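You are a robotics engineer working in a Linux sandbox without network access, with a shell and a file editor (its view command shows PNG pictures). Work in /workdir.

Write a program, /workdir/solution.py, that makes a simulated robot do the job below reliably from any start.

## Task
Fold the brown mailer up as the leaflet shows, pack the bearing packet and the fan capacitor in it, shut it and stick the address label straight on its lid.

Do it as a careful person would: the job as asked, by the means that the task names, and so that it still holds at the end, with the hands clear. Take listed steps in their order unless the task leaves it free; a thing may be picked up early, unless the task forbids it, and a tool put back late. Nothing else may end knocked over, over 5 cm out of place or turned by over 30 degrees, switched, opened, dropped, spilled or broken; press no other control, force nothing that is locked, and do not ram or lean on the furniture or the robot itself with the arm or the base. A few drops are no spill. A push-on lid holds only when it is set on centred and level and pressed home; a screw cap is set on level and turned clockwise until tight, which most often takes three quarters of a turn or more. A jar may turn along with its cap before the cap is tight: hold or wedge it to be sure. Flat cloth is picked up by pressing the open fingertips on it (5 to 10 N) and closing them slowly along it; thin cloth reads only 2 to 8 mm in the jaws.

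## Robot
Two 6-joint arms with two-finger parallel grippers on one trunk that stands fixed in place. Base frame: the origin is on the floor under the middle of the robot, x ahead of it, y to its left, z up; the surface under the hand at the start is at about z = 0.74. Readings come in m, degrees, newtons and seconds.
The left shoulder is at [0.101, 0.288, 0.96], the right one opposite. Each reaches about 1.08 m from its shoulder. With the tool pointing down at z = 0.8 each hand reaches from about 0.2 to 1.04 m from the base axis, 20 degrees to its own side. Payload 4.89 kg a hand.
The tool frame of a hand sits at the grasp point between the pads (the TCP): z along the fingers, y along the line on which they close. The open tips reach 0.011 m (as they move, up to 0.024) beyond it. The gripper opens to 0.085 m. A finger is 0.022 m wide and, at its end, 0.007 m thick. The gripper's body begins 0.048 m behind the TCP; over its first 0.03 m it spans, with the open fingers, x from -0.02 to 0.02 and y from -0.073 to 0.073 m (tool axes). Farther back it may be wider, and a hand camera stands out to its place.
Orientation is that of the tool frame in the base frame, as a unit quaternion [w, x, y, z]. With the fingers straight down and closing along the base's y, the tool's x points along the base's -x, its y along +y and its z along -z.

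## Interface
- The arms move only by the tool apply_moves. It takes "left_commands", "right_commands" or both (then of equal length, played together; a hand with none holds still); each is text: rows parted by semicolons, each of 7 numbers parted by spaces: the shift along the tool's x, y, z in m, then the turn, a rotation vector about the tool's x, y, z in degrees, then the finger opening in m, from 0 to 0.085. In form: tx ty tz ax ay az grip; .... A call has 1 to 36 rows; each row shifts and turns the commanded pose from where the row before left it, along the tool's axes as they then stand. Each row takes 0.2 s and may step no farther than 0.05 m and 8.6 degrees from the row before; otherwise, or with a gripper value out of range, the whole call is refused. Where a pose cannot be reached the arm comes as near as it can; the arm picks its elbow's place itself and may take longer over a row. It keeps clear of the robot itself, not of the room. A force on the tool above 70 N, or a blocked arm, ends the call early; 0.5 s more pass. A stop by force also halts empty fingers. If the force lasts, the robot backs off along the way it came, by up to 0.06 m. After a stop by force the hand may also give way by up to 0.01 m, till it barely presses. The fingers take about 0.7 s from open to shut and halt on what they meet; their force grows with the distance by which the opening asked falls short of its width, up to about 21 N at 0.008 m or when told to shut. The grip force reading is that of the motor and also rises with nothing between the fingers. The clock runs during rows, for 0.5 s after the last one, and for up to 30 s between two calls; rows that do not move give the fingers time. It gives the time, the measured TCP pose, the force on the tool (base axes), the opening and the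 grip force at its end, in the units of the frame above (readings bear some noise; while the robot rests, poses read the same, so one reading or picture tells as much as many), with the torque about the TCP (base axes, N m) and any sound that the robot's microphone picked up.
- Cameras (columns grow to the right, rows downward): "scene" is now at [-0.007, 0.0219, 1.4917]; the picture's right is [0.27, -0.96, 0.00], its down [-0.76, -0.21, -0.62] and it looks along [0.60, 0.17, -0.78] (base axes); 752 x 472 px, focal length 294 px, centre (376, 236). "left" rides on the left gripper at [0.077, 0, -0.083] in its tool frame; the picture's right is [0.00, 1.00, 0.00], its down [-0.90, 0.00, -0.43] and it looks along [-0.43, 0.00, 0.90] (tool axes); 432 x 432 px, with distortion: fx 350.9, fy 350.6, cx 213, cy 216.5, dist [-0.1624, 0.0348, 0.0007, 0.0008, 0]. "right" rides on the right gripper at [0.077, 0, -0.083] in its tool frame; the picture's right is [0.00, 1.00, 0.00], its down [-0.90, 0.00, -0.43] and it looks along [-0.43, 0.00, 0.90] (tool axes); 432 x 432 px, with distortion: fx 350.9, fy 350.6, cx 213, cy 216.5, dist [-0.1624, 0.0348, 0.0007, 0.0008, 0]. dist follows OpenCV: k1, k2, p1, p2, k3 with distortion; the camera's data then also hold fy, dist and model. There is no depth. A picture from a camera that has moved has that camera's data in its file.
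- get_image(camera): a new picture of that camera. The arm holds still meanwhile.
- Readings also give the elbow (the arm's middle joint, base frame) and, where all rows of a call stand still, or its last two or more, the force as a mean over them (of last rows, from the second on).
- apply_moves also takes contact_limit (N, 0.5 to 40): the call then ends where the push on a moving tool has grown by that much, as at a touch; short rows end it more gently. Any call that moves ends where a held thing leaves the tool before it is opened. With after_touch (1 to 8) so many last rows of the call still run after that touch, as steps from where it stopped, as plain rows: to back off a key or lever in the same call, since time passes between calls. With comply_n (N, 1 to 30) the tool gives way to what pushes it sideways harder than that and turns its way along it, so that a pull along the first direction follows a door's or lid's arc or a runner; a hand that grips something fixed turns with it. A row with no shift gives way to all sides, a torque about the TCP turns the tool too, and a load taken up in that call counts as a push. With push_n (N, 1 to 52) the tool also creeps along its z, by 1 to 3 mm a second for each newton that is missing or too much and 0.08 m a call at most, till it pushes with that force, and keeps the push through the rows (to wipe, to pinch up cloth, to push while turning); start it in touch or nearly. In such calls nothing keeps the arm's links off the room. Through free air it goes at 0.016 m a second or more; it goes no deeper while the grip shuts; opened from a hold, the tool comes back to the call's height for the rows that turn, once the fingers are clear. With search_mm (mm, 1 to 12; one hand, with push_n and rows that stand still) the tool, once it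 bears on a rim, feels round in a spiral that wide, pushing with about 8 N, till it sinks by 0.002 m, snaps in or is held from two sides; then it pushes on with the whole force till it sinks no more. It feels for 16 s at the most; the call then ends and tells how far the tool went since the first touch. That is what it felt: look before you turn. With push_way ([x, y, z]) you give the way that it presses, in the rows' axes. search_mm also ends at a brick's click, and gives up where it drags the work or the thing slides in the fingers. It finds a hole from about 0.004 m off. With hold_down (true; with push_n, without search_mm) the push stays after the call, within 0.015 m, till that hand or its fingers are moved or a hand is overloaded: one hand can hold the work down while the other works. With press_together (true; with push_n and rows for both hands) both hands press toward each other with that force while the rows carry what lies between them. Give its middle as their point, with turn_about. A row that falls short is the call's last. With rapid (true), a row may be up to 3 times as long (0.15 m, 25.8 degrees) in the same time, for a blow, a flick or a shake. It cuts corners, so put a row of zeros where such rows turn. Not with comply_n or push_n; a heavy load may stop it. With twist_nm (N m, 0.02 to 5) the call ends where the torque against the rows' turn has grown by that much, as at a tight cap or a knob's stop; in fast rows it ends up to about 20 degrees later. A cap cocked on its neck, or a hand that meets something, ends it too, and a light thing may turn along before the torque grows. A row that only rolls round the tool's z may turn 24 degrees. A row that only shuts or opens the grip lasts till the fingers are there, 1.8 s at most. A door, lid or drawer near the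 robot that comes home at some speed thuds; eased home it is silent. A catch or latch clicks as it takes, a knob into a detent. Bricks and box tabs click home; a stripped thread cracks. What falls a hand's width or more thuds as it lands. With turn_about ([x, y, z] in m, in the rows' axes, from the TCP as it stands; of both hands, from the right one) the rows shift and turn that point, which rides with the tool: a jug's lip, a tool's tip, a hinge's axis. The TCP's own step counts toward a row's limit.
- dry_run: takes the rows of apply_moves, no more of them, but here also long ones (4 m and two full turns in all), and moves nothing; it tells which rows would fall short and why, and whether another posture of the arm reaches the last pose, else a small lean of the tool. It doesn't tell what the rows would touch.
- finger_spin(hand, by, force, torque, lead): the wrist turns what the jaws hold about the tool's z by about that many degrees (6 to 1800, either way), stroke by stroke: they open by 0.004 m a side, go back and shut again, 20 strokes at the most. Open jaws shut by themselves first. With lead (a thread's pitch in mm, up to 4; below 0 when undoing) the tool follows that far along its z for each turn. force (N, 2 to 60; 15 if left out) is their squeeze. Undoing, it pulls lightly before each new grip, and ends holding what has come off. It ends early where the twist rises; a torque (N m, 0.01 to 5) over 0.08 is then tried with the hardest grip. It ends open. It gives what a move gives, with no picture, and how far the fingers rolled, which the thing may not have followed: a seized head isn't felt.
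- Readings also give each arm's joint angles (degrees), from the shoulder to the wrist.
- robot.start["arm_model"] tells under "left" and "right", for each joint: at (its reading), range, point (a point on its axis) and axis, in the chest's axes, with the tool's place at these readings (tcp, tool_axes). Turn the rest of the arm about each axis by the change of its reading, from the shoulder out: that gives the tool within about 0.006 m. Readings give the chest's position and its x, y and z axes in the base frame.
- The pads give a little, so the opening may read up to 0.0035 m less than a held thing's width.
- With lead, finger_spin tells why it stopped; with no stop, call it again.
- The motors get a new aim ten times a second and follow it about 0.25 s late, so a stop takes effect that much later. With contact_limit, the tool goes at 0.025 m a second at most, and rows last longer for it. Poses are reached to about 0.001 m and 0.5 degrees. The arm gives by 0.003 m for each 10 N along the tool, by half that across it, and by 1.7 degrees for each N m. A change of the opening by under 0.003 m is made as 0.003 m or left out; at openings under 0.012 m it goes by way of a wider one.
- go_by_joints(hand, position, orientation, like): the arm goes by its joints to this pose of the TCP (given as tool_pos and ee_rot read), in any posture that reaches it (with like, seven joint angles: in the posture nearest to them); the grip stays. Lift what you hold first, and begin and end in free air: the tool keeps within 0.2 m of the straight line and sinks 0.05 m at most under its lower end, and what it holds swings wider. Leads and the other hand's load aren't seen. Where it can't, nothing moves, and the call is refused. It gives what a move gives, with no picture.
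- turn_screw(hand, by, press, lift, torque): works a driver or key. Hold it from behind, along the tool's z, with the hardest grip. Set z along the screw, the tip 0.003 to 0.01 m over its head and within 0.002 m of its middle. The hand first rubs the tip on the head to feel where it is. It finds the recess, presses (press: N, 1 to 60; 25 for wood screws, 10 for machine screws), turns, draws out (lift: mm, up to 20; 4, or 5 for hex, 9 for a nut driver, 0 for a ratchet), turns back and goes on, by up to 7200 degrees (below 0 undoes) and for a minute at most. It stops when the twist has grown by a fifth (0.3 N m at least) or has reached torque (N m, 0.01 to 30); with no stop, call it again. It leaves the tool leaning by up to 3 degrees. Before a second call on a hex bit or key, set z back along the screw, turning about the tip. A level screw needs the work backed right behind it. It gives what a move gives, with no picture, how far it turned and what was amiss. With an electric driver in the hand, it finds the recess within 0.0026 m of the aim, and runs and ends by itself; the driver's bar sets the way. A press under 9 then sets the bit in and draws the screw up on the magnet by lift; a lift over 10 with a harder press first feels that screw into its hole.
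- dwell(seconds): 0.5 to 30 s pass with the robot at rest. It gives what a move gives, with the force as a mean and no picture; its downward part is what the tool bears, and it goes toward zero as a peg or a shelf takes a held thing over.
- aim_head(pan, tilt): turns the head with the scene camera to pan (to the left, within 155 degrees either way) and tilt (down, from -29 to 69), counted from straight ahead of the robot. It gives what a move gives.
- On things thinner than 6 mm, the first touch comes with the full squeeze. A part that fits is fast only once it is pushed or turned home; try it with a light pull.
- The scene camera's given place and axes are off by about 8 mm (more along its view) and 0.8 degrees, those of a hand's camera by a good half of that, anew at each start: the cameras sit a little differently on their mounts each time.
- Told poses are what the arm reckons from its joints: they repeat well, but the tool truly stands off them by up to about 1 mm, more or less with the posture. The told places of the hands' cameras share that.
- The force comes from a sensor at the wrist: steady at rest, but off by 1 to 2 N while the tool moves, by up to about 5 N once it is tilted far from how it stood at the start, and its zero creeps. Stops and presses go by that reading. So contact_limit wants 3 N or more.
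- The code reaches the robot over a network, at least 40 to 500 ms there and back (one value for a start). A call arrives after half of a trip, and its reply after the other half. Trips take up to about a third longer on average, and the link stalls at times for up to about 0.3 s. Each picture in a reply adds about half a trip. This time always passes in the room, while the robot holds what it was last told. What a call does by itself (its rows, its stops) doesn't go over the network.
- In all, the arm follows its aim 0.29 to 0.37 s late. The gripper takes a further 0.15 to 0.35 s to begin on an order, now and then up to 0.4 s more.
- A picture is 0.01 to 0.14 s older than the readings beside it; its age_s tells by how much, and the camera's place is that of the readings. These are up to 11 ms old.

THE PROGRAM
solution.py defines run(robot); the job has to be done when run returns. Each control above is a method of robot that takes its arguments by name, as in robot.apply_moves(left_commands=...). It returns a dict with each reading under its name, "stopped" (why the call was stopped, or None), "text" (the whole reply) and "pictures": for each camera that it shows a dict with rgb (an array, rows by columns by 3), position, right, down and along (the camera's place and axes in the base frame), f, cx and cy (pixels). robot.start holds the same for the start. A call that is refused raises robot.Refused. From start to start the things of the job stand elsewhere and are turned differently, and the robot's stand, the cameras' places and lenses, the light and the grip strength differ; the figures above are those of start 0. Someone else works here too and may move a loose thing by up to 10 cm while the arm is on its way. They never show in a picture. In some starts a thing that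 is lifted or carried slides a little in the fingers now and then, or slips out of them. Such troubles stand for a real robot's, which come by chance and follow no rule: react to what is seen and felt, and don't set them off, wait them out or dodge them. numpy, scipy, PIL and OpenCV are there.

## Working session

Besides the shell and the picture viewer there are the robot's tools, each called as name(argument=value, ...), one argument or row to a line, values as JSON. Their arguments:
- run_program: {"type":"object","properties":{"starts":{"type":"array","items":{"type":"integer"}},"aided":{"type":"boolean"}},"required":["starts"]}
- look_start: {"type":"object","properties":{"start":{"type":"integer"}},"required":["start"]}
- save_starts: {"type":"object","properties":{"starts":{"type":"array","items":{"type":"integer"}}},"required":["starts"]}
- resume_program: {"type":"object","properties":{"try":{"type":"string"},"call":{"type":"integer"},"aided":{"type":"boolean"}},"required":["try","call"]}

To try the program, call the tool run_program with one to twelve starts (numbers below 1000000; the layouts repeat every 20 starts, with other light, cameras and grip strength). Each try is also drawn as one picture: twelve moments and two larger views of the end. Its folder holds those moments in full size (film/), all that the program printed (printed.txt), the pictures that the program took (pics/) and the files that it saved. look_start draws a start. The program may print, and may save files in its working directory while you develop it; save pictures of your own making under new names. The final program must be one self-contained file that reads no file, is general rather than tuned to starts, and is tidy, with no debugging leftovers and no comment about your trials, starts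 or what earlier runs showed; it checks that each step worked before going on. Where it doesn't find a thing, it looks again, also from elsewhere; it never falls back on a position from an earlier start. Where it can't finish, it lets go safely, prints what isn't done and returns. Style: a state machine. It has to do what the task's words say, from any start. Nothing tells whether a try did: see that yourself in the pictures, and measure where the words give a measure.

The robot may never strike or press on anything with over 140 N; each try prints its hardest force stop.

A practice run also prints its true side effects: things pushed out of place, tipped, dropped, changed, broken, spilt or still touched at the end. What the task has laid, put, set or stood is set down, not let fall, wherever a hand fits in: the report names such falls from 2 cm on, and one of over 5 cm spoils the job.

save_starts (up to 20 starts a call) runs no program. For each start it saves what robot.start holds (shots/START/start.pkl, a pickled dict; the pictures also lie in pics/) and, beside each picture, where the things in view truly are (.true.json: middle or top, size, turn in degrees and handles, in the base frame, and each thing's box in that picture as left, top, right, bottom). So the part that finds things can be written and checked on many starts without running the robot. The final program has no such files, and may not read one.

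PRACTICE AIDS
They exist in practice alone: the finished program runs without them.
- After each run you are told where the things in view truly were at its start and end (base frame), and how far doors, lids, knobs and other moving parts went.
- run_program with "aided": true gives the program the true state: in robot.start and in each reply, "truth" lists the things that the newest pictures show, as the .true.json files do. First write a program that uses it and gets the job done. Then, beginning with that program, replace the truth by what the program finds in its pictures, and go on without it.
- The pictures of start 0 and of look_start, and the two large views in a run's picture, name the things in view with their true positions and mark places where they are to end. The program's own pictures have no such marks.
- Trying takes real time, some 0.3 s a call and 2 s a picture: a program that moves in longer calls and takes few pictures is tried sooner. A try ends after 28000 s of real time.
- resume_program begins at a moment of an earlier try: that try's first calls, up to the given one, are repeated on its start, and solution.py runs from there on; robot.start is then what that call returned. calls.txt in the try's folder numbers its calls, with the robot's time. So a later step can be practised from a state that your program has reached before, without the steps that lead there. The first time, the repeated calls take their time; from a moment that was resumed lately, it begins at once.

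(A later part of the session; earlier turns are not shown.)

```bash
cd /workdir; sed -n 470,899p dev/src/e_job.py
```

```text
    def fold_side_wall(self):
        """Raises a side flap, rolls it over the ears and presses its tabs into the bottom."""
        arms, frame = self.arms, self.frame
        side = RIGHT if LEFT in self.locked else LEFT
        lifting = lean_out(side, 0, 35)
        reaching = lifting @ rotation(10 * ACROSS)
        spot_u, spot_v, holding = (6, 40, (-8, 12, -90)) if self.locked else (2, 30, (-10, 12, -40))
        holding = lean_out(-side, *holding)
        clear = -np.clip(self.table.local(frame.point(side * 230 * ACROSS))[0] + 28, 52, 58)

        def under_flap(angle):
            outward, normal = vec(0, side * cos(angle), sin(angle)), vec(0, side * sin(angle), -cos(angle))
            hinge = vec(np.interp(angle, (15, 85), (clear, 0)), side * HALF_WIDTH, CARD / 2)
            if angle <= 55:
                at = (0, -side * 2 * PAD, -np.interp(angle, (0, 55), (26, 22)))
                return tip(frame, hinge + 130 * outward + CARD / 2 * normal, reaching if angle < 50 else lifting, at=at)
            return tip(frame, hinge + 110 * outward + (CARD / 2 + np.interp(angle, (55, 90), (13, 7))) * normal, lifting)

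        def rolling(angle, grip=60.0):
            """The inner finger on the inner wall, which stands at this angle from flat."""
            axes = lean_out(side, 0, np.interp(angle, (90, 180, 220), (35, 15, 0)))
            top = np.clip((angle - 90) / 2, 0, 90)
            normal = vec(0, side * sin(angle), -cos(angle))
            place = vec(0, side * (HALF_WIDTH - 6.7 * sin(top) + 45 * cos(angle)), 64.6 + 6.7 * cos(top) + 45 * sin(angle))
            place += normal * (CARD / 2 + PAD / 2 * abs(normal @ axes[:, 1]))
            return tip(frame, place, axes, grip, at=(0, -side * (grip + PAD) / 2, 0))

        def astride(grip, z, tilt=0, rows=4):
            """The outer finger's pad on the outer wall."""
            return tip(frame, vec(0, side * 100.2, z), lean_out(side, 0, tilt), grip, (0, side * grip / 2, 0), rows)

        self.go_over({side: tip(frame, vec(clear, side * 250, 140), reaching),
                      -side: tip(frame, vec(-15, -side * 70, 170), holding)})
        self.hold(-side, spot_u, -side * spot_v, holding, start=130)
        arms.travel({side: [tip(frame, vec(clear - 4, side * 252, -20), reaching), under_flap(0)]}, step=20)
        arms.move({side: [under_flap(angle) for angle in range(5, 86, 5)]}, step=20)
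        arms.move({side: [rolling(80, grip) for grip in (12, 24, 36, 48, 60, 60, 60)]})
        arms.move({side: [rolling(angle) for angle in range(85, 181, 5)]})
        arms.move({side: [astride(60, 50, 14, 2), astride(55, 48, 12)]})
        free = arms.force(side)[2]
        for way in (((50, 43, 8), (44, 38, 4)), ((36, 33), (28, 30)), ((24, 29), (24, 22), (27, 16))):
            arms.move({side: [astride(*pose) for pose in way]})
            if abs(arms.force(side)[2] - free) > 30:
                raise Trouble("the side wall jams")
        for squeeze in (7, 4, 0):
            if not self.has_clicked(side):
                arms.move({side: [astride(*pose) for pose in ((20, 16), (14, 17), (10, 18), (squeeze, 19), (12, 18), (22, 18))]})
        arms.move({side: [Pose(grip=30.0, rows=4)]})
        arms.rise([side], 75)
        if not self.has_clicked(side):
            arms.travel({side: [tip(frame, vec(0, side * 92, BOX_TOP + 12), lean(), rows=6)]})
            arms.touch(side, tip(frame, vec(0, side * 92, BOX_TOP - 10), lean()), 12)
            self.has_clicked(side)
        arms.rise(SIDES, 130)
        return self.check_fold({("outer", side): 90, ("top", side): 83, ("inner", side): 97})

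    def has_clicked(self, side):
        """Tells whether both tabs of a side wall have been heard to click home."""
        if side not in self.locked and self.arms.heard.count("click") >= 2:
            self.locked.add(side)
            self.arms.heard = ""
        return side in self.locked

    # ------------------------------------------------------------ states: packing

    def move_box(self):
        """Carries the open box by its side walls: first back from the edge, and once packed to its station."""
        arms = self.arms
        if len(self.packed) < len(GOODS):
            goal = self.table.state(BOX_DEPTH, self.table.place_of(self.mailer)[1])
        else:
            goal = plan_station(self.site, self.label, self.nearest_hand(self.label))

        def on_wall(state, side, z, grip, rows=1):
            return tip(Frame.of(state), vec(-5, side * 95.3, z), lean(), grip, rows=rows)

        self.go_over({side: on_wall(self.mailer, side, 90, 34) for side in SIDES}, slack=6)
        self.confirm_mailer()
        self.descend({side: on_wall(self.mailer, side, 36, 34) for side in SIDES})
        arms.move({side: [on_wall(self.mailer, side, 36, 9, 5)._replace(grip=0.0)] for side in SIDES})
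        if not all(6 < arms.width(side) < 13 for side in SIDES):
            raise Trouble("the side walls are not in the fingers")
        way = np.linspace(self.table.place_of(self.mailer), self.table.place_of(goal), 10)
        states = [(self.table.state(*place), 39) for place in way] + [(goal, 36)]
        arms.move({side: [on_wall(state, side, z, 9, 2)._replace(grip=0.0) for state, z in states] for side in SIDES})
        arms.move({side: [Pose(grip=34.0, rows=4)] for side in SIDES})
        self.mailer.update(goal)
        self.stationed = len(self.packed) == len(GOODS)
        arms.rise(SIDES, 80)
        return "inspect"

    def pack(self):
        """Looks what lies in the box already, and puts the next good in."""
        if self.visits["pack"] > 1:
            self.look_into_box()
        if len(self.packed) == len(GOODS):
            return "inspect"
        name = next(name for name in GOODS if name not in self.packed)
        self.stand_aside()
        self.find_good(name)
        if self.is_in_box(self.goods[name]):
            self.packed.add(name)
            return "pack"
        side = self.nearest_hand(self.goods[name])
        self.look_closely(side, name)
        self.pick(side, name)
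        try:
            self.stow(side, name)
        except Trouble:
            if self.holds(side, name):
                self.put_on_table(side, name, self.grip_frame(side, name))
            raise
        return "pack"

    def is_in_box(self, state):
        return np.all(np.abs(self.frame.place_of(state)[:2]) < (HALF_DEPTH - 8, HALF_WIDTH - 16))

    def look_into_box(self):
        """Notes the goods that lie in the box. It looks from more sides while one that was put in is missing."""
        self.stand_aside([RIGHT])
        for yaw, tilt in ((0, 5), (-90, 15), (45, 12)):
            self.go_over({LEFT: gaze(self.frame, 10 * UP, 330, yaw, tilt)})
            views = self.look("left")
            for name in GOODS.keys() - self.packed:
                shape, turns = GOODS[name].shape, np.arange(0, GOODS[name].period, 10)
                state = search(shape, views, {**self.frame.state(), "z": CARD}, grid(76, 76, 4), turns, 4)
                state = fit(shape, views, state, PLACE_SPREAD)
                if self.is_in_box(state) and agreement(shape, views, state, 2.5) > 0.35:
                    self.packed.add(name)
                    self.goods[name] = state
            if not any(self.is_in_box(self.goods[name]) for name in GOODS.keys() - self.packed):
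                return

    def look_closely(self, side, name):
        """Brings a good's place on the table up to date with a hand's camera."""
        shape, state = GOODS[name].shape, self.goods[name]
        tilt = np.interp(self.stretch(state), (640, 900), (5, 45))
        self.go_over({side: gaze(Frame(state["x"], state["y"]), 10 * UP, 300, 0, tilt)})
        views = self.look(HAND[side])
        state = search(shape, views, state, grid(40, 40, 4), np.arange(0, GOODS[name].period, 10), 4)
        state = fit(shape, views, state, PLACE_SPREAD)
        if agreement(shape, views, state, 2.5) < 0.4:
            raise Trouble(f"the {name} is not where it was")
        self.goods[name] = state

    def grip_frame(self, side, name):
        """Axes under a good whose v lies along its length, turned as suits the hand."""
        state = self.goods[name]
        return Frame(state["x"], state["y"], wrap(state["yaw"] + 90 + side * 20, GOODS[name].period) - side * 20)

    @staticmethod
    def gripping(name, frame, place, spare=None, rows=1):
        """The pose of a hand round a good that stands at a place, opened by `spare` more than its length."""
        good = GOODS[name]
        pose = tip(frame, place + GRIP_HEIGHT * UP, lean(good.lean), good.length, rows=rows)
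        return pose._replace(grip=None if spare is None else good.length + spare)

    def pick(self, side, name):
        """Grips a good across its length and lifts it a little."""
        arms, shape = self.arms, GOODS[name].shape

        def over(z, spare, rows=1):
            return self.gripping(name, self.grip_frame(side, name), z * UP, spare, rows)

        self.go_over({side: over(55, 24)}, slack=6)
        views = self.look(HAND[side])
        state = fit(shape, views, self.goods[name], PLACE_SPREAD, (20, 12, 8, 5))
        if agreement(shape, views, state, 3) < 0.3:
            raise Trouble(f"the {name} is not where it was")
        self.goods[name] = state
        arms.travel({side: [over(26, 24, 2)]})
        self.descend({side: over(0, 24)})
        arms.move({side: [over(0, 8, 2), over(0, -9, 5)]})
        self.carry(side, name, [over(15, None, 3)])

    def holds(self, side, name):
        return abs(self.arms.width(side) - GOODS[name].length) < 5

    def carry(self, side, name, way):
        """Takes a good along a way, and checks at each bend that it is still in the fingers."""
        for pose in way:
            if self.holds(side, name):
                self.arms.travel({side: [pose]}, step=25)
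        if not self.holds(side, name):
            raise Trouble(f"the {name} is not in the fingers")

    def carry_over(self, side, name, frame, place):
        """Carries a good to above a place, over the box's walls and round its upright lid."""
        goal = self.gripping(name, frame, vec(*place[:2], CARRY_HEIGHT), rows=2)
        start, end = (self.frame.local(point) for point in (self.arms.point(side), goal.point))
        bends = [start[:2]]
        if self.locked:
            outer, order = (start, 1) if abs(start[1]) + start[0] > abs(end[1]) + end[0] else (end, -1)
            flank = np.copysign(max(abs(outer[1]), 270), outer[1])
            round_lid = [(outer[0], flank), (-30, flank)] if outer[0] > -30 else []
            bends += (round_lid + [(-30, 0)])[::order]
        way = [Pose(self.frame.point((*bend, end[2])), goal.axes if index else None) for index, bend in enumerate(bends)]
        self.carry(side, name, way + [goal])

    def set_down(self, side, name, frame, place, shove=0.0):
        """Lowers a good onto a place till it touches, slides it on along u by `shove` and lets it go."""
        arms = self.arms
        self.carry(side, name, [self.gripping(name, frame, place + 28 * UP, rows=5)])
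        touched = arms.touch(side, self.gripping(name, frame, place - 4 * UP))
        if touched and arms.point(side)[2] > self.gripping(name, frame, place).point[2] + 12:
            raise Trouble(f"the {name} came down on something")
        arms.move({side: [Pose(arms.point(side) + frame.axes @ (shove, 0, 0.7)),
                          Pose(grip=GOODS[name].length + 9.0, rows=4)]}, step=3)
        self.goods[name] = frame.state(place[0] + shove, place[1], 90)
        arms.rise([side], 110)

    def put_on_table(self, side, name, frame):
        self.carry_over(side, name, frame, np.zeros(3))
        self.set_down(side, name, frame, np.zeros(3))

    def stow(self, side, name):
        berth = vec(*GOODS[name].berth, CARD)
        self.carry_over(side, name, self.frame, berth)
        self.confirm_mailer()
        self.carry(side, name, [self.gripping(name, self.frame, vec(*berth[:2], BOX_TOP + 10))])
        self.set_down(side, name, self.frame, berth, GOODS[name].shove)

    # ------------------------------------------------------------ states: shutting

    @property
    def slope(self):
        """The angle between the lid and the box's opening."""
        return 180 - self.angle("back") - self.angle("lid")

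    def fold_wings(self):
        """Pinches both wings, folds them in and lowers the lid till the side walls trap them."""
        arms, start = self.arms, self.slope

        def on_wing(side, slope, angle, grip, out=80, rows=1):
            place = lid_point(slope, out, side * (WING_HINGE + 30 * cos(angle)), 30 * sin(angle))
            return tip(self.frame, place, lean_out(side, slope - 90, 0, angle - 90), max(grip, CARD), rows=rows)._replace(grip=grip)

        wings = {side: self.angle(("wing", side)) + 3 for side in SIDES}
        self.go_over({side: on_wing(side, start, wings[side], 30, 150) for side in SIDES}, slack=6)
        arms.travel({side: [on_wing(side, start, wings[side], 30)] for side in SIDES}, step=15)
        arms.move({side: [on_wing(side, start, wings[side], 0, rows=6)] for side in SIDES})
        if not all(1.5 < arms.width(side) < 5 for side in SIDES):
            raise Trouble("the wings are not in the fingers")
        arms.move({side: [on_wing(side, max(start, 75), angle, 0) for angle in np.linspace(wings[side], 95, 19)]
                   for side in SIDES})
        arms.move({side: [on_wing(side, slope, 95 if slope > 45 else 91, 0) for slope in np.linspace(max(start, 75), 33, 13)]
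                   for side in SIDES})
        arms.wait(6)
        arms.move({side: [on_wing(side, 33, 91, 14, out, 4) for out in (80, 135, 160)] for side in SIDES})
        arms.travel({side: [tip(self.frame, vec(-80, side * 170, 200), lean_out(side, -25, 15))] for side in SIDES})
        return self.check_fold({"lid": 37, ("wing", LEFT): 87, ("wing", RIGHT): 87})

    def shut_lid(self):
        """Bends the tuck flap, guides it in behind the front wall and presses the lid home."""
        if self.slope > 28:
            self.bend_tuck(LEFT)
            self.guide_tuck(RIGHT)
        else:
            self.go_over({RIGHT: self.on_lid(RIGHT, 40)})
        self.press_lid(RIGHT)
        return self.check_fold({"lid": 180 - self.angle("back"), "tuck": 90})

    def on_lid(self, side, slope, gap=0.0):
        axes, normal = lean_out(side, 25, 15, -90), vec(sin(slope), 0, cos(slope))
        return tip(self.frame, lid_point(slope, 80, side * 40, -CARD / 2 - gap - tip_radius(axes, normal)), axes)

    def bend_tuck(self, side):
        """Pushes the tuck flap's edge toward the lid's hinge, with the other hand behind the box."""
        arms, frame = self.arms, self.frame
        backing = lean_out(-side, 25, 45)
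        behind = vec(HALF_DEPTH + CARD / 2 + tip_radius(backing, ALONG), 0, 56)
        start, bent = self.slope, self.angle("tuck")

        def on_edge(slope, bend, gap=0.0):
            edge = lid_point(slope, LID + TUCK * cos(bend), below=TUCK * sin(bend))
            tilt = np.interp(bend, (0, 6, 22, 48, 75, 108), (0, 0, 8, 22, 36, 50))
            return tip(frame, edge, lean(slope + 7 - tilt), 40, at=(-PAD_HALF_WIDTH - gap, 0, -16))

        self.go_over({side: tip(frame, vec(-110, side * 60, 260), lean(10), 40),
                      -side: tip(frame, vec(60, -side * 170, 200), lean_out(-side, 10, 30))})
        arms.travel({side: [on_edge(start, bent, 40), on_edge(start, bent, 10)._replace(rows=3)],
                     -side: [tip(frame, vec(110, -side * 100, 130), backing), tip(frame, behind + 15 * ALONG, backing),
                             tip(frame, behind, backing, rows=4)]})
        free = arms.force(side)
        chord = frame.axes @ vec(-cos(start), 0, sin(start))
        for gap in np.arange(7.5, -12, -1.5):
            arms.move({side: [on_edge(start, bent, gap)]})
            if (arms.force(side) - free) @ chord > (5 if bent < 20 else 2):
                break
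        else:
            raise Trouble("the tuck flap's edge is not to be felt")
        path = ((48, 3), (42, 4), (37, 6), (39, 22), (41, 35), (42, 48), (42, 60), (42, 75), (41, 90), (40, 100), (39, 108))
        arms.move({side: [on_edge(slope, bend, gap * max(0, 1 - bend / 90) - 0.5) for slope, bend in path if bend > bent]},
                  step=5)
        arms.wait(3)

    def guide_tuck(self, side):
        """Lowers the lid while the other hand's finger, on the front wall, serves as a shoehorn."""
        arms, frame = self.arms, self.frame

        def shoehorn(tilt, u=-55.0, z=61.0, rows=1):
            return tip(frame, vec(u, 0, z), lean(tilt), 40, at=(-PAD_HALF_WIDTH, 0, 0), rows=rows)

        arms.move({-side: [shoehorn(-2, z=70, rows=4), shoehorn(-2, rows=4)]})
        arms.travel({side: [tip(frame, vec(110, side * 40, 130), lean_out(side, 25, 35, -20)),
                            self.on_lid(side, 50, 25), self.on_lid(side, 45)]})
        for slope, tilt in ((35, -4), (28, -8), (20, -12), (12, -12)):
            arms.move({side: [self.on_lid(side, slope)], -side: [shoehorn(tilt)]}, step=4)
            if np.linalg.norm(arms.force(side)) > 25:
                raise Trouble("the tuck flap jams")
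        arms.move({-side: [shoehorn(-12, -68, 72, 4), tip(frame, vec(-110, -side * 60, 140), lean(-10), 40)]})

    def press_lid(self, side):
        """Presses the lid down till it stops, and feels whether that is level with the walls."""
        arms = self.arms
        arms.move({side: [self.on_lid(side, slope) for slope in (12, 6, 2)]}, step=3)
        arms.touch(side, self.on_lid(side, -8), 6)
        self.pressed_home = arms.point(side)[2] < self.on_lid(side, -1).point[2]
        arms.wait(5)
        arms.move({side: [self.on_lid(side, 8), self.on_lid(side, 30)]}, step=5)

    # ------------------------------------------------------------ states: labelling

    @staticmethod
    def pinching(side, turn):
        """The axes of a hand with one finger above the label's end and one below, turned in the label's plane."""
        return rotation(vec(sin(30), 0, cos(30)) * turn) @ lean_out(side, -60, 0, -90)

    def peel_label(self):
        """Peels the label off its feeder by its free end, from straight ahead if the arm has room for that."""
        self.find_label()
        arms, frame, side = self.arms, Frame.of(self.label), self.nearest_hand(self.label)

        def at(u, z, grip, rows=1):
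            return tip(frame, vec(u, 0, z), self.pinching(side, turn), grip, rows=rows)

        for turn in side * vec(0, 15, 28, -28):
            if arms.can_follow(side, [at(-100, 200, 34), at(-100, 120, 34), at(-70, 70, 34), at(-29, 75, 34)]):
                break
        self.go_over({side: at(-90, 130, 34)}, slack=6)
        if agreement(LABEL, self.look(HAND[side]), self.label, 4) < 0.3:
            raise Trouble("the label has been moved")
        arms.travel({side: [at(-62, 75, 34, 3), at(-29, 75, 34, 8)]})
        arms.move({side: [at(-29, 75, grip, 2) for grip in (28, 22, 16, 10, 0, 0, 0)]})
        self.label_grip = side, turn
        arms.kept_shut.add(side)
        arms.move({side: [at(-29, 84, 0, 5), at(-35, 112, 0, 10), at(-60, 160, 0, 8)]})
        return "lay_label"

    def look_at_held_label(self, side, turn):
        """Holds the label over the lid. Tells the hand's turn that sets it straight, and its shift in the fingers."""
        for yaw, tilt in ((90, 12), (120, 30), (90, 45)):
            frame, pinch = self.frame, vec(-15, LABEL_PLACE, 130)
            self.go_over({side: tip(frame, pinch, self.pinching(side, turn)),
                          -side: gaze(frame, vec(15, LABEL_PLACE, 110), 280, side * yaw, tilt)})
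            views = self.look(HAND[-side])
            hanging = {**frame.state(*pinch[:2]), "z": pinch[2], "pitch": LABEL_DROOP}
            state = search(HELD_LABEL, views, hanging, grid(20, 20, 4), (0,), 4)
            state = fit(HELD_LABEL, views, state, {"x": 10, "y": 10, "pitch": 5, "label": 10}, (20, 12, 8, 5, 4, 3))
            if agreement(HELD_LABEL, views, state, 2.5) > 0.45:
                self.find_mailer(views)
                u, v, _ = frame.place_of(state) - pinch * (1, 1, 0)
                return turn - state["label"], rotation(-UP * state["label"]) @ vec(u / cos(LABEL_DROOP), v, 0)
        self.release_label()
        raise Trouble("the label is not in the fingers")

    def release_label(self):
        self.label_grip = None
        self.arms.kept_shut.clear()

    def lay_label(self):
        """Sets the label's far end on the lid, pins it with the other hand and draws the fingers off it."""
        side = self.label_grip[0]
        turn, shift = self.look_at_held_label(*self.label_grip)
        arms, frame = self.arms, self.frame
        pressing, free = lean_out(-side, 15, 15, -90), LABEL_FREE - 1 + shift[0]

        def at(z, grip=0.0, back=0.0, rows=3):
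            z += 0.1 * abs(turn)
            u = 45 - np.sqrt(free ** 2 - min(z - BOX_TOP, 0.75 * free) ** 2) - back
            return tip(frame, vec(u, LABEL_PLACE - shift[1], z), self.pinching(side, turn), grip, rows=rows)

        def on_lid(z):
            return tip(frame, vec(25, LABEL_PLACE, z + tip_radius(pressing, UP)), pressing)

        arms.travel({side: [at(z) for z in (130, 120, 110, 100, 90, 80, 75)]})
        arms.travel({-side: [tip(frame, vec(50, LABEL_PLACE - side * 30, 170), pressing), on_lid(BOX_TOP + 8)]})
        arms.touch(-side, on_lid(BOX_TOP - 8))
        arms.bear_down(-side, 7)
        self.release_label()
        self.labelled = True
        arms.move({side: [at(78, 8, 0, 4), at(78, 8, 12, 4), at(78, 8, 30, 6), at(100, 8, 70, 6)]})
        arms.rise([-side], 30)
        self.stand_aside([side])
        return "press_label"

    def find_stuck_label(self):
        """The label's place on the lid."""
        for tilt in (38, 48):
            views = self.view_mailer(tilt)
            self.find_mailer(views)
            state = {**self.frame.state(0, LABEL_PLACE), "z": BOX_TOP - 1}
            state = search(STUCK_LABEL, views[1:], state, grid(40, 40, 4), np.arange(-30, 31, 5), 4)
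            state = fit(STUCK_LABEL, views[1:], state, PLACE_SPREAD)
            if max(agreement(STUCK_LABEL, [view], state, 2.5) for view in views[1:]) > 0.55:
                return state
        self.labelled = False
        raise Trouble("the label is not on the lid")

    def press_label(self):
        """Dabs the label on all over, and checks how it lies."""
        arms, frame = self.arms, Frame.of(self.find_stuck_label())

        def over(u, z, grip, rows=1):
            return tip(frame, vec(u, 0, BOX_TOP + z), lean(), grip, rows=rows)

        self.stand_aside([RIGHT])
        self.go_over({LEFT: over(36, 25, 10)})
        for grip, u in itertools.product((10, 42), (36, 18, 0, -18, -36)):
            arms.travel({LEFT: [over(u, 6, grip, 4)]})
            arms.touch(LEFT, over(u, -9, grip))
            arms.rise([LEFT], 10)
        skew = self.frame.place_of(self.find_stuck_label())[2]
        if abs(skew) > 5:
            print(f"The label is stuck on, but {abs(skew):.0f} degrees off straight.")
        return "done" if self.check_fold({"lid": 90}) == "press_label" else "inspect"


def run(robot):
    Job(robot).run()
```

```bash
cd /workdir; grep -n -A14 "STATE fold_ears" runs/079_start20/log.txt | head -40 | cut -c1-330; ls runs/079_start20/*.pk; grep -h "left the tool" runs/079_start42/texts.txt runs/079_start23/texts.txt | head -5 | cut -c1-600
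```

```text
100:STATE fold_ears call 87
101-#88 [183] fold_ears:1217 l:-39.4,210.1,170.1 F=-1,1,0 r:-15.6,-39.3,169.5 F=1,0,-0
102-#89 [184] hold:1137 r:8.6,-15.5,17.2 F=1,0,-0
103-#90 [186] hold:1138 r:7.7,-14.7,5.8 F=1,0,-0
104-#91 [187] hold:1139 r:7.5,-14.9,4.2 F=-4,-5,30
105-#92 [189] sweep_ear:1241 l:-103.1,122.6,30.0 F=-0,0,1 r:7.5,-14.8,4.2 F=-4,-5,30
106-#93 [192] sweep_ear:1242 l:-27.4,115.2,34.7 F=-20,42,17 r:14.3,-17.7,9.0 F=12,-14,31 | Ro=3 B=86 F=119 Lt=11 Lo=-14 eLF=27 mailer@433,76,7,-95,3
107-TROUBLE fold_ears the left hand did not reach its place
108-#94 [195] loosen:857 l:-25.9,104.8,31.9 F=-15,11,8 w=16.0 r:13.7,-17.9,6.5 F=11,-13,26 w=15.2 | F=110 Lt=6 Lo=-8 eLF=25 mailer@435,71,5,-98,2
109-#95 [196] loosen:858 l:-21.2,103.2,53.0 F=-1,1,-0 w=13.6 r:7.8,-14.7,17.2 F=1,0,-1 w=13.2 STOP stopped in row 3 (right hand): the held thing left the tool; the comma | Ro=0 B=84 F=97 Lt=1 Lo=0 eLF=5 mailer@446,68,1,-102,0
110-#96 [197] loosen:858 l:-26.7,104.7,61.3 F=-1,0,0 w=13.2 r:13.6,-18.2,36.5 F=1,0,-1 w=13.2 | F=90
111-#97 [201] stand_aside:899 l:63.7,436.9,291.5 F=-1,-0,0 w=85.0 r:47.5,-601.8,289.0 F=-0,-0,-0 w=85.0
112-STATE inspect call 97
113-#98 [205] view_mailer:909 l:15.3,169.6,313.9 F=-2,1,1 w=85.0 r:16.8,-169.0,312.5 F=0,-0,0 w=85.0
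114-#99 [205] view_mailer:910 pic scene
runs/079_start20/state_0000_survey.pk
runs/079_start20/state_0017_bring_to_edge.pk
runs/079_start20/state_0042_inspect.pk
runs/079_start20/state_0046_fold_back_wall.pk
runs/079_start20/state_0071_fold_front_wall.pk
runs/079_start20/state_0087_fold_ears.pk
runs/079_start20/state_0097_inspect.pk
runs/079_start20/state_0104_inspect.pk
runs/079_start20/state_0111_inspect.pk
runs/079_start20/state_0118_inspect.pk
runs/079_start20/state_0125_inspect.pk
#31 [65] carry_over:1445 l:-223.8,-108.2,91.2 F=0,-0,0 w=46.4 STOP stopped in row 7 (left hand): the held thing left the tool; the comman 
stopped in row 7 (left hand): the held thing left the tool; the commanded pose is now the measured one
#48 [79] carry_over:1445 l:-237.3,50.2,91.4 F=0,-0,-1 w=41.2 STOP stopped in row 3 (left hand): the held thing left the tool; the comman 
stopped in row 3 (left hand): the held thing left the tool; the commanded pose is now the measured one
#308 [465] loosen:858 l:-19.9,103.2,59.5 F=0,1,-2 w=14.0 r:8.4,-14.6,21.9 F=-1,0,0 w=14.0 STOP stopped in row 3 (right hand): the held thing left the tool; the comma 
```

```bash
cd /workdir; cat dev/src/d_plan.py; sed -n 1,190p dev/src/a_geometry.py | grep -n -i -A12 "^GOODS\|^Good" | head -40; rm -f runs/079_start42/texts.txt; head -60 runs/079_start42/log.txt > /tmp/l && mv /tmp/l runs/079_start42/log.txt; grep -l "STATE pack" runs/0[5-7]*/log.txt | wc -l; grep -H "is not in the fingers" runs/*/log.txt | cut -c1-120
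```

```text
# ---------------------------------------------------------------- planning on the table

OVERHANG_DEPTH, BOX_DEPTH = 23.0, 85.0
EASY_REACH = 760.0
BALANCE = 55.0
PLAY = 1.5
CORNER = vec(HALF_DEPTH + PAD_HALF_WIDTH + PLAY, EAR_END + PAD + PLAY, 0)

# Two fingertips in opposite inner corners of the blank cage it. `corners` holds the left
# and the right hand's corner, `easy` the blank's yaw at which the hands stand side by side.
Cage = namedtuple("Cage", "corners easy")
CAGES = [Cage({side: CORNER * (side * along, side * across, 0) for side in SIDES}, easy)
         for along, across, easy in ((-1, 1, -25), (1, 1, 25), (1, -1, 155), (-1, -1, 205))]
PUSH = Cage({side: CORNER * (1, side, 0) for side in SIDES}, 0)


class Site:
    """The table from above, in axes that lie on its front edge, with what stands on it."""

    CELL = 4.0
    LOW, HIGH = vec(-300, -900), vec(800, 900)

    def __init__(self, frame, views, mailer, goods):
        self.frame, self.goods = frame, goods
        u, v = np.meshgrid(*(np.arange(low, high, self.CELL) for low, high in zip(self.LOW, self.HIGH)), indexing="ij")
        points = frame.point(np.stack([u, v, 0 * u], axis=-1))
        free = u < 20
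        for view in views:
            covered = view.silhouette(MAILER, mailer)
            near = cv2.dilate(covered, np.ones((5, 5), np.uint8)) > 0
            table = view.colours["ground"].inside | (covered > 0) | near & view.colours["card"].inside
            free |= view.sample(table, view.project(points)) > 0.5
        for state in goods.values():
            free |= np.linalg.norm(points - Frame.of(state).origin, axis=-1) < 60
        self.standing = cv2.morphologyEx((~free).astype(np.uint8), cv2.MORPH_OPEN, np.ones((5, 5), np.uint8))

    def islands(self):
        """The front ends of the small things that stand by themselves."""
        count, numbers = cv2.connectedComponents(self.standing)
        islands = [self.LOW + self.CELL * np.argwhere(numbers == number) for number in range(1, count)]
        return [self.frame.state(*island[island[:, 0] < island[:, 0].min() + 60].mean(axis=0))
                for island in islands if 50 ** 2 < len(island) * self.CELL ** 2 < 260 ** 2]

    def cells(self, places):
        return ((places[..., :2] - self.LOW) / self.CELL)[..., ::-1]

    def room(self, standing=True, goods=()):
        """A function that tells how far places are from the standing things and the named goods."""
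        taken = self.standing * np.uint8(standing)
        for name in goods:
            corners = Frame.of(self.goods[name]).point([(u, v, 0) for u, v in GOODS[name].footprint])
            cv2.fillConvexPoly(taken, np.round(16 * self.cells(self.frame.local(corners))).astype(np.int32), 1, shift=4)
        distance = self.CELL * np.minimum(cv2.distanceTransform(1 - taken, cv2.DIST_L2, 5), 100)
        return lambda places: View.sample(distance, self.cells(places))


def folding_room(site, goods, across):
    """How much room is to spare for the hands if the blank is folded at these places along the edge."""
    def least(room, *zones):
        zone = np.vstack([grid(length / 2, width, 10) + (length / 2, 0) for length, width in zones])
        return room(zone + np.column_stack([0 * across, across])[:, None]).min(axis=1)

    return np.minimum(least(site.room(), (220, 340), (340, 150)),
                      least(site.room(False, goods), (300, 240), (340, 150)))


def plan_slide(site, mailer, goods, shoulders):
    """The strokes that bring the blank before the edge, lid away from it, past the named goods.

    Each stroke is a cage and a list of the blank's states. None if there is no way.
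    """
    step, turn, regrip = 12.0, 6.0, 400.0
    start = site.frame.place_of(Frame.of(mailer).state(BALANCE))
    u = start[0] + step * np.arange(min(0, np.ceil((45 - start[0]) / step)), max(1, (330 - start[0]) / step))
    v = start[1] + step * np.arange(-35, 36)
    yaws = start[2] + np.arange(0, 360, turn)
    middles = np.stack(np.meshgrid(u, v, indexing="ij"), axis=-1).reshape(-1, 1, 2)
    first = np.linalg.norm(middles[:, 0] - start[:2], axis=1).argmin()

    def placed(points, yaw):
        return middles + ((points - BALANCE * ALONG) @ rotation(UP * yaw).T)[:, :2]

    anything, standing = site.room(True, goods), site.room()
    gaps = np.array([anything(placed(MAILER.points[::3], yaw)).min(axis=1) for yaw in yaws])
    blank_cost = np.where(gaps >= min(10, gaps[0, first] - 1), 1 + (np.maximum(35 - gaps, 0) / 10) ** 2, np.inf)
    costs = np.full((len(CAGES), *gaps.shape), np.inf)
    for (index, cage), (layer, yaw) in itertools.product(enumerate(CAGES), enumerate(yaws)):
        if abs(wrap(yaw - cage.easy)) <= 74:
            fingers = placed(np.array([cage.corners[side] for side in SIDES]), yaw)
            stretch = np.linalg.norm(fingers - [site.frame.local(shoulders[side])[:2] for side in SIDES], axis=-1)
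            fits = (anything(fingers) > 20) & (standing(fingers) > 65) & (stretch < 880)
            crowding = (np.maximum(110 - standing(fingers).min(axis=1), 0) / 20) ** 2
            overhang = 20 * np.maximum(6 - fingers[..., 0].min(axis=1), 0)
            costs[index, layer] = np.where(fits.all(axis=1), blank_cost[layer] + crowding + overhang, np.inf)
    costs = costs.reshape(len(CAGES), len(yaws), len(u), len(v))
    costs[:, :, [0, -1]] = np.where(np.isclose(u[[0, -1], None], start[0]), costs[:, :, [0, -1]], np.inf)

    nodes = np.arange(costs.size).reshape(costs.shape)
    usable = np.flatnonzero(np.isfinite(costs))
    where = np.array(np.unravel_index(usable, costs.shape))
    moves = [((0, *move), np.linalg.norm(move * vec(20, step, step)), 0)
             for move in itertools.product((-1, 0, 1), repeat=3) if any(move)]
    moves += [((change, 0, 0, 0), 0, regrip) for change in range(1, len(CAGES))]
    links = []
    for move, length, extra in moves:
        targets = np.ravel_multi_index(where + np.array(move)[:, None], costs.shape, ("wrap", "wrap", "clip", "clip"))
        keep = np.isfinite(costs.flat[targets])
        links.append((usable[keep], targets[keep], length * costs.flat[targets[keep]] + extra))
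    sources, targets, weights = (np.concatenate(column) for column in zip(*links))
    graph = coo_matrix((weights, (sources, targets)), shape=(costs.size, costs.size)).tocsr()
    totals, before, _ = dijkstra(graph, indices=nodes.reshape(len(CAGES), len(yaws), -1)[:, 0, first],
                                 return_predecessors=True, min_only=True)

    base_y = site.frame.point(np.column_stack([0 * v, v, 0 * v]))[:, 1]
    spare = folding_room(site, goods, v)
    place_cost = np.where((spare > 8) & (np.abs(base_y - 40) < 160),
                          ((base_y - 20) / 4) ** 2 + 20 * np.maximum(30 - spare, 0), np.inf)
    staged = (np.abs(wrap(yaws)) <= turn / 2)[:, None, None] & (np.abs(u - 160) <= 20)[:, None]
    totals = np.where(staged, totals.reshape(costs.shape) + place_cost, np.inf)
    if not np.isfinite(totals.min()):
        return None
    path = [totals.argmin()]
    while before[path[-1]] >= 0:
        path.append(before[path[-1]])
    strokes = []
    for index, group in itertools.groupby(zip(*np.unravel_index(path[::-1], costs.shape)), key=lambda node: node[0]):
        states = [Frame.of(site.frame.state(u[row], v[column], yaws[layer])).state(-BALANCE)
                  for _, layer, row, column in group]
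        strokes.append((CAGES[index], states))
    return strokes


def plan_parking(site, name, strokes, shoulder):
    """The nearest place for a good that is clear of the blank's way and of the folding."""
    places = grid(180, 800, 15) + (240, 0)
    way = np.vstack([MAILER.place(state, MAILER.owners, MAILER.points)[::6] for _, states in strokes for state in states])
    last = site.frame.place_of(strokes[-1][1][-1])
    way = np.vstack([site.frame.local(way)[:, :2], grid(160, 250, 20) + (160, last[1])])
    from_way = np.linalg.norm(places[:, None] - way, axis=-1).min(axis=1)
    from_others = site.room(True, [other for other in site.goods if other != name])(places[None])[0]
    stretch = np.linalg.norm(places - site.frame.local(shoulder)[:2], axis=1)
    cost = np.linalg.norm(places - site.frame.place_of(site.goods[name])[:2], axis=1)
    cost += 10 * np.maximum(95 - from_others, 0) + 10 * np.maximum(90 - from_way, 0)
    cost[(from_way < 55) | (from_others < 55) | (stretch > EASY_REACH - 60) | (stretch < 400)] = np.inf
    if not np.isfinite(cost.min()):
        raise Trouble(f"there is no free place for the {name}")
    return places[cost.argmin()]


def plan_station(site, label, side):
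    """The place for the packed box: in easy reach, and clear of the hand that fetches the label."""
    places = grid(90, 300, 10) + (BOX_DEPTH + 90, 0)
    zone = grid(115, 150, 10) + (45, 0)
    spare = site.room()(zone + places[:, None]).min(axis=1)
    approach = site.frame.local(Frame.of(label).point(np.linspace(-200 * ALONG, 0 * ALONG, 20)))[:, :2]
    outside = np.maximum(np.abs(approach - places[:, None]) - (HALF_DEPTH, HALF_WIDTH), 0)
    from_approach = np.linalg.norm(outside, axis=-1).min(axis=1)
    x, y, _ = site.frame.point(np.column_stack([places, np.zeros(len(places))])).T
    cost = np.hypot(2 * (x - 550), y + side * 90) + 10 * np.maximum(20 - spare, 0) + 10 * np.maximum(70 - from_approach, 0)
    return site.frame.state(*places[cost.argmin()])
184:Good = namedtuple("Good", "shape length footprint period berth shove lean")
185:GOODS = {
186-    "bearing packet": Good(Shape("red", 18, 4, {"body": Panel(rectangle(52, 52))}),
187-                           52, rectangle(52, 52), 90, (29, 22), 0, -18),
188-    "fan capacitor": Good(Shape("black", 19, 4, {"body": Panel(rectangle(55, 32))}),
189-                          55, rectangle(55, 50), 180, (-26, -22), 15, 0),
190-}
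21
runs/054_start0/log.txt:TROUBLE pack the bearing packet is not in the fingers
runs/079_start23/log.txt:TROUBLE bring_to_edge the bearing packet is not in the fingers
runs/079_start42/log.txt:TROUBLE bring_to_edge the fan capacitor is not in the fingers
```

```bash
cd /workdir; grep -c "SEEN pick" runs/0[5-7]*/log.txt | grep -v ":0" | sed 's/runs\///; s/\/log.txt//' | tr '\n' ' '; echo; sed -n 50,66p runs/079_start23/log.txt | cut -c1-260; grep -n -B3 -A3 "is not in the fingers" runs/054_start0/log.txt | cut -c1-260
```

```text
054_start0:3 054_start2:3 054_start6:1 054_start7:2 057_start0:3 057_start5:2 057_start6:1 068_start6:1 069_start10:2 069_start11:2 069_start12:2 069_start13:3 069_start14:4 069_start8:4 070_start1:2 070_start15:2 070_start16:3 070_start17:2 070_start19:3 073_start22:1 073_start26:1 073_start28:4 073_start29:4 073_start38:2 073_start39:3 079_start23:3 079_start33:2 079_start42:1 079_start46:1 
#41 [66] look_closely:1386 pic left
   SEEN look_closely bearing packet 725.3,361.1,15.8 err -0.7,-1.9,-0.2
#42 [69] pick:1412 l:-237.6,45.3,69.3 F=0,-0,-0 w=76.4
#43 [69] pick:1413 pic left
#44 [70] pick:1418 l:-236.5,47.9,40.1 F=-0,-0,0 w=76.4
#45 [72] pick:1419 l:-237.7,48.0,14.5 F=-0,-0,0 w=76.4
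#46 [76] pick:1420 l:-238.0,50.0,8.6 F=0,-0,-0 w=52.0 | packet@726,361,9,16,0
#47 [77] pick:1421 l:-236.9,49.9,22.9 F=-0,-0,-2 w=52.0 | packet@726,360,23,16,1
   SEEN pick bearing packet 727.7,360.9,16.2 
#48 [79] carry_over:1445 l:-237.3,50.2,91.4 F=0,-0,-1 w=41.2 STOP stopped in row 3 (left hand): the held thing left the tool; the comman | packet@725,359,9,13,0
#49 [80] carry_over:1445 l:-237.3,50.2,91.7 F=0,-0,-1 w=42.8
TROUBLE bring_to_edge the bearing packet is not in the fingers
#50 [82] loosen:857 l:-237.1,49.5,94.3 F=-0,-0,-1 w=56.8 r:592.9,-336.1,290.0 F=-0,0,1 w=85.0
#51 [83] loosen:858 l:-237.0,49.5,123.9 F=-0,-0,-1 w=56.8 r:592.9,-335.8,320.0 F=0,0,0 w=85.0
#52 [86] stand_aside:899 l:-433.9,-168.7,289.9 F=0,0,-1 w=85.0 r:593.0,-335.6,290.0 F=0,0,0 w=85.0
STATE inspect call 52
#53 [91] view_mailer:909 l:-48.8,121.2,307.5 F=1,0,-0 w=85.0 r:15.1,-169.3,314.3 F=-0,-0,0 w=85.0 SHORT left hand out of reach, approached as far as the arm can: row 20 (row 20: joint 3 at its end (1 is at the shoulder); short by 0.003 m and 1.0 degrees)
236-#207 [488] carry_over:1391 l:-23.6,395.1,118.8 F=-1,1,-1 w=52.0 | packet@463,476,120,180,0
237-#208 [491] carry_over:1391 l:-24.5,153.9,117.4 F=-1,1,-0 w=43.2 STOP stopped in row 10 (left hand): the held thing left the tool; the comma HEARD thud | packet@462,289,9,180,0
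238-#209 [493] carry_over:1391 l:-23.3,-0.4,116.0 F=-1,1,0 w=43.2
239:TROUBLE pack the bearing packet is not in the fingers
240-#210 [495] loosen:834 l:-23.9,-0.3,118.5 F=-1,1,-0 w=57.1 r:-6.0,-602.0,291.1 F=0,1,-0 w=85.0
241-#211 [496] loosen:835 l:-23.8,0.0,148.4 F=-1,1,-1 w=57.1 r:-6.4,-601.6,320.7 F=-0,0,-0 w=85.0
242-#212 [500] stand_aside:869 l:-7.6,438.7,291.2 F=-0,-0,0 w=85.0 r:-4.3,-601.2,290.4 F=0,1,0 w=85.0
```

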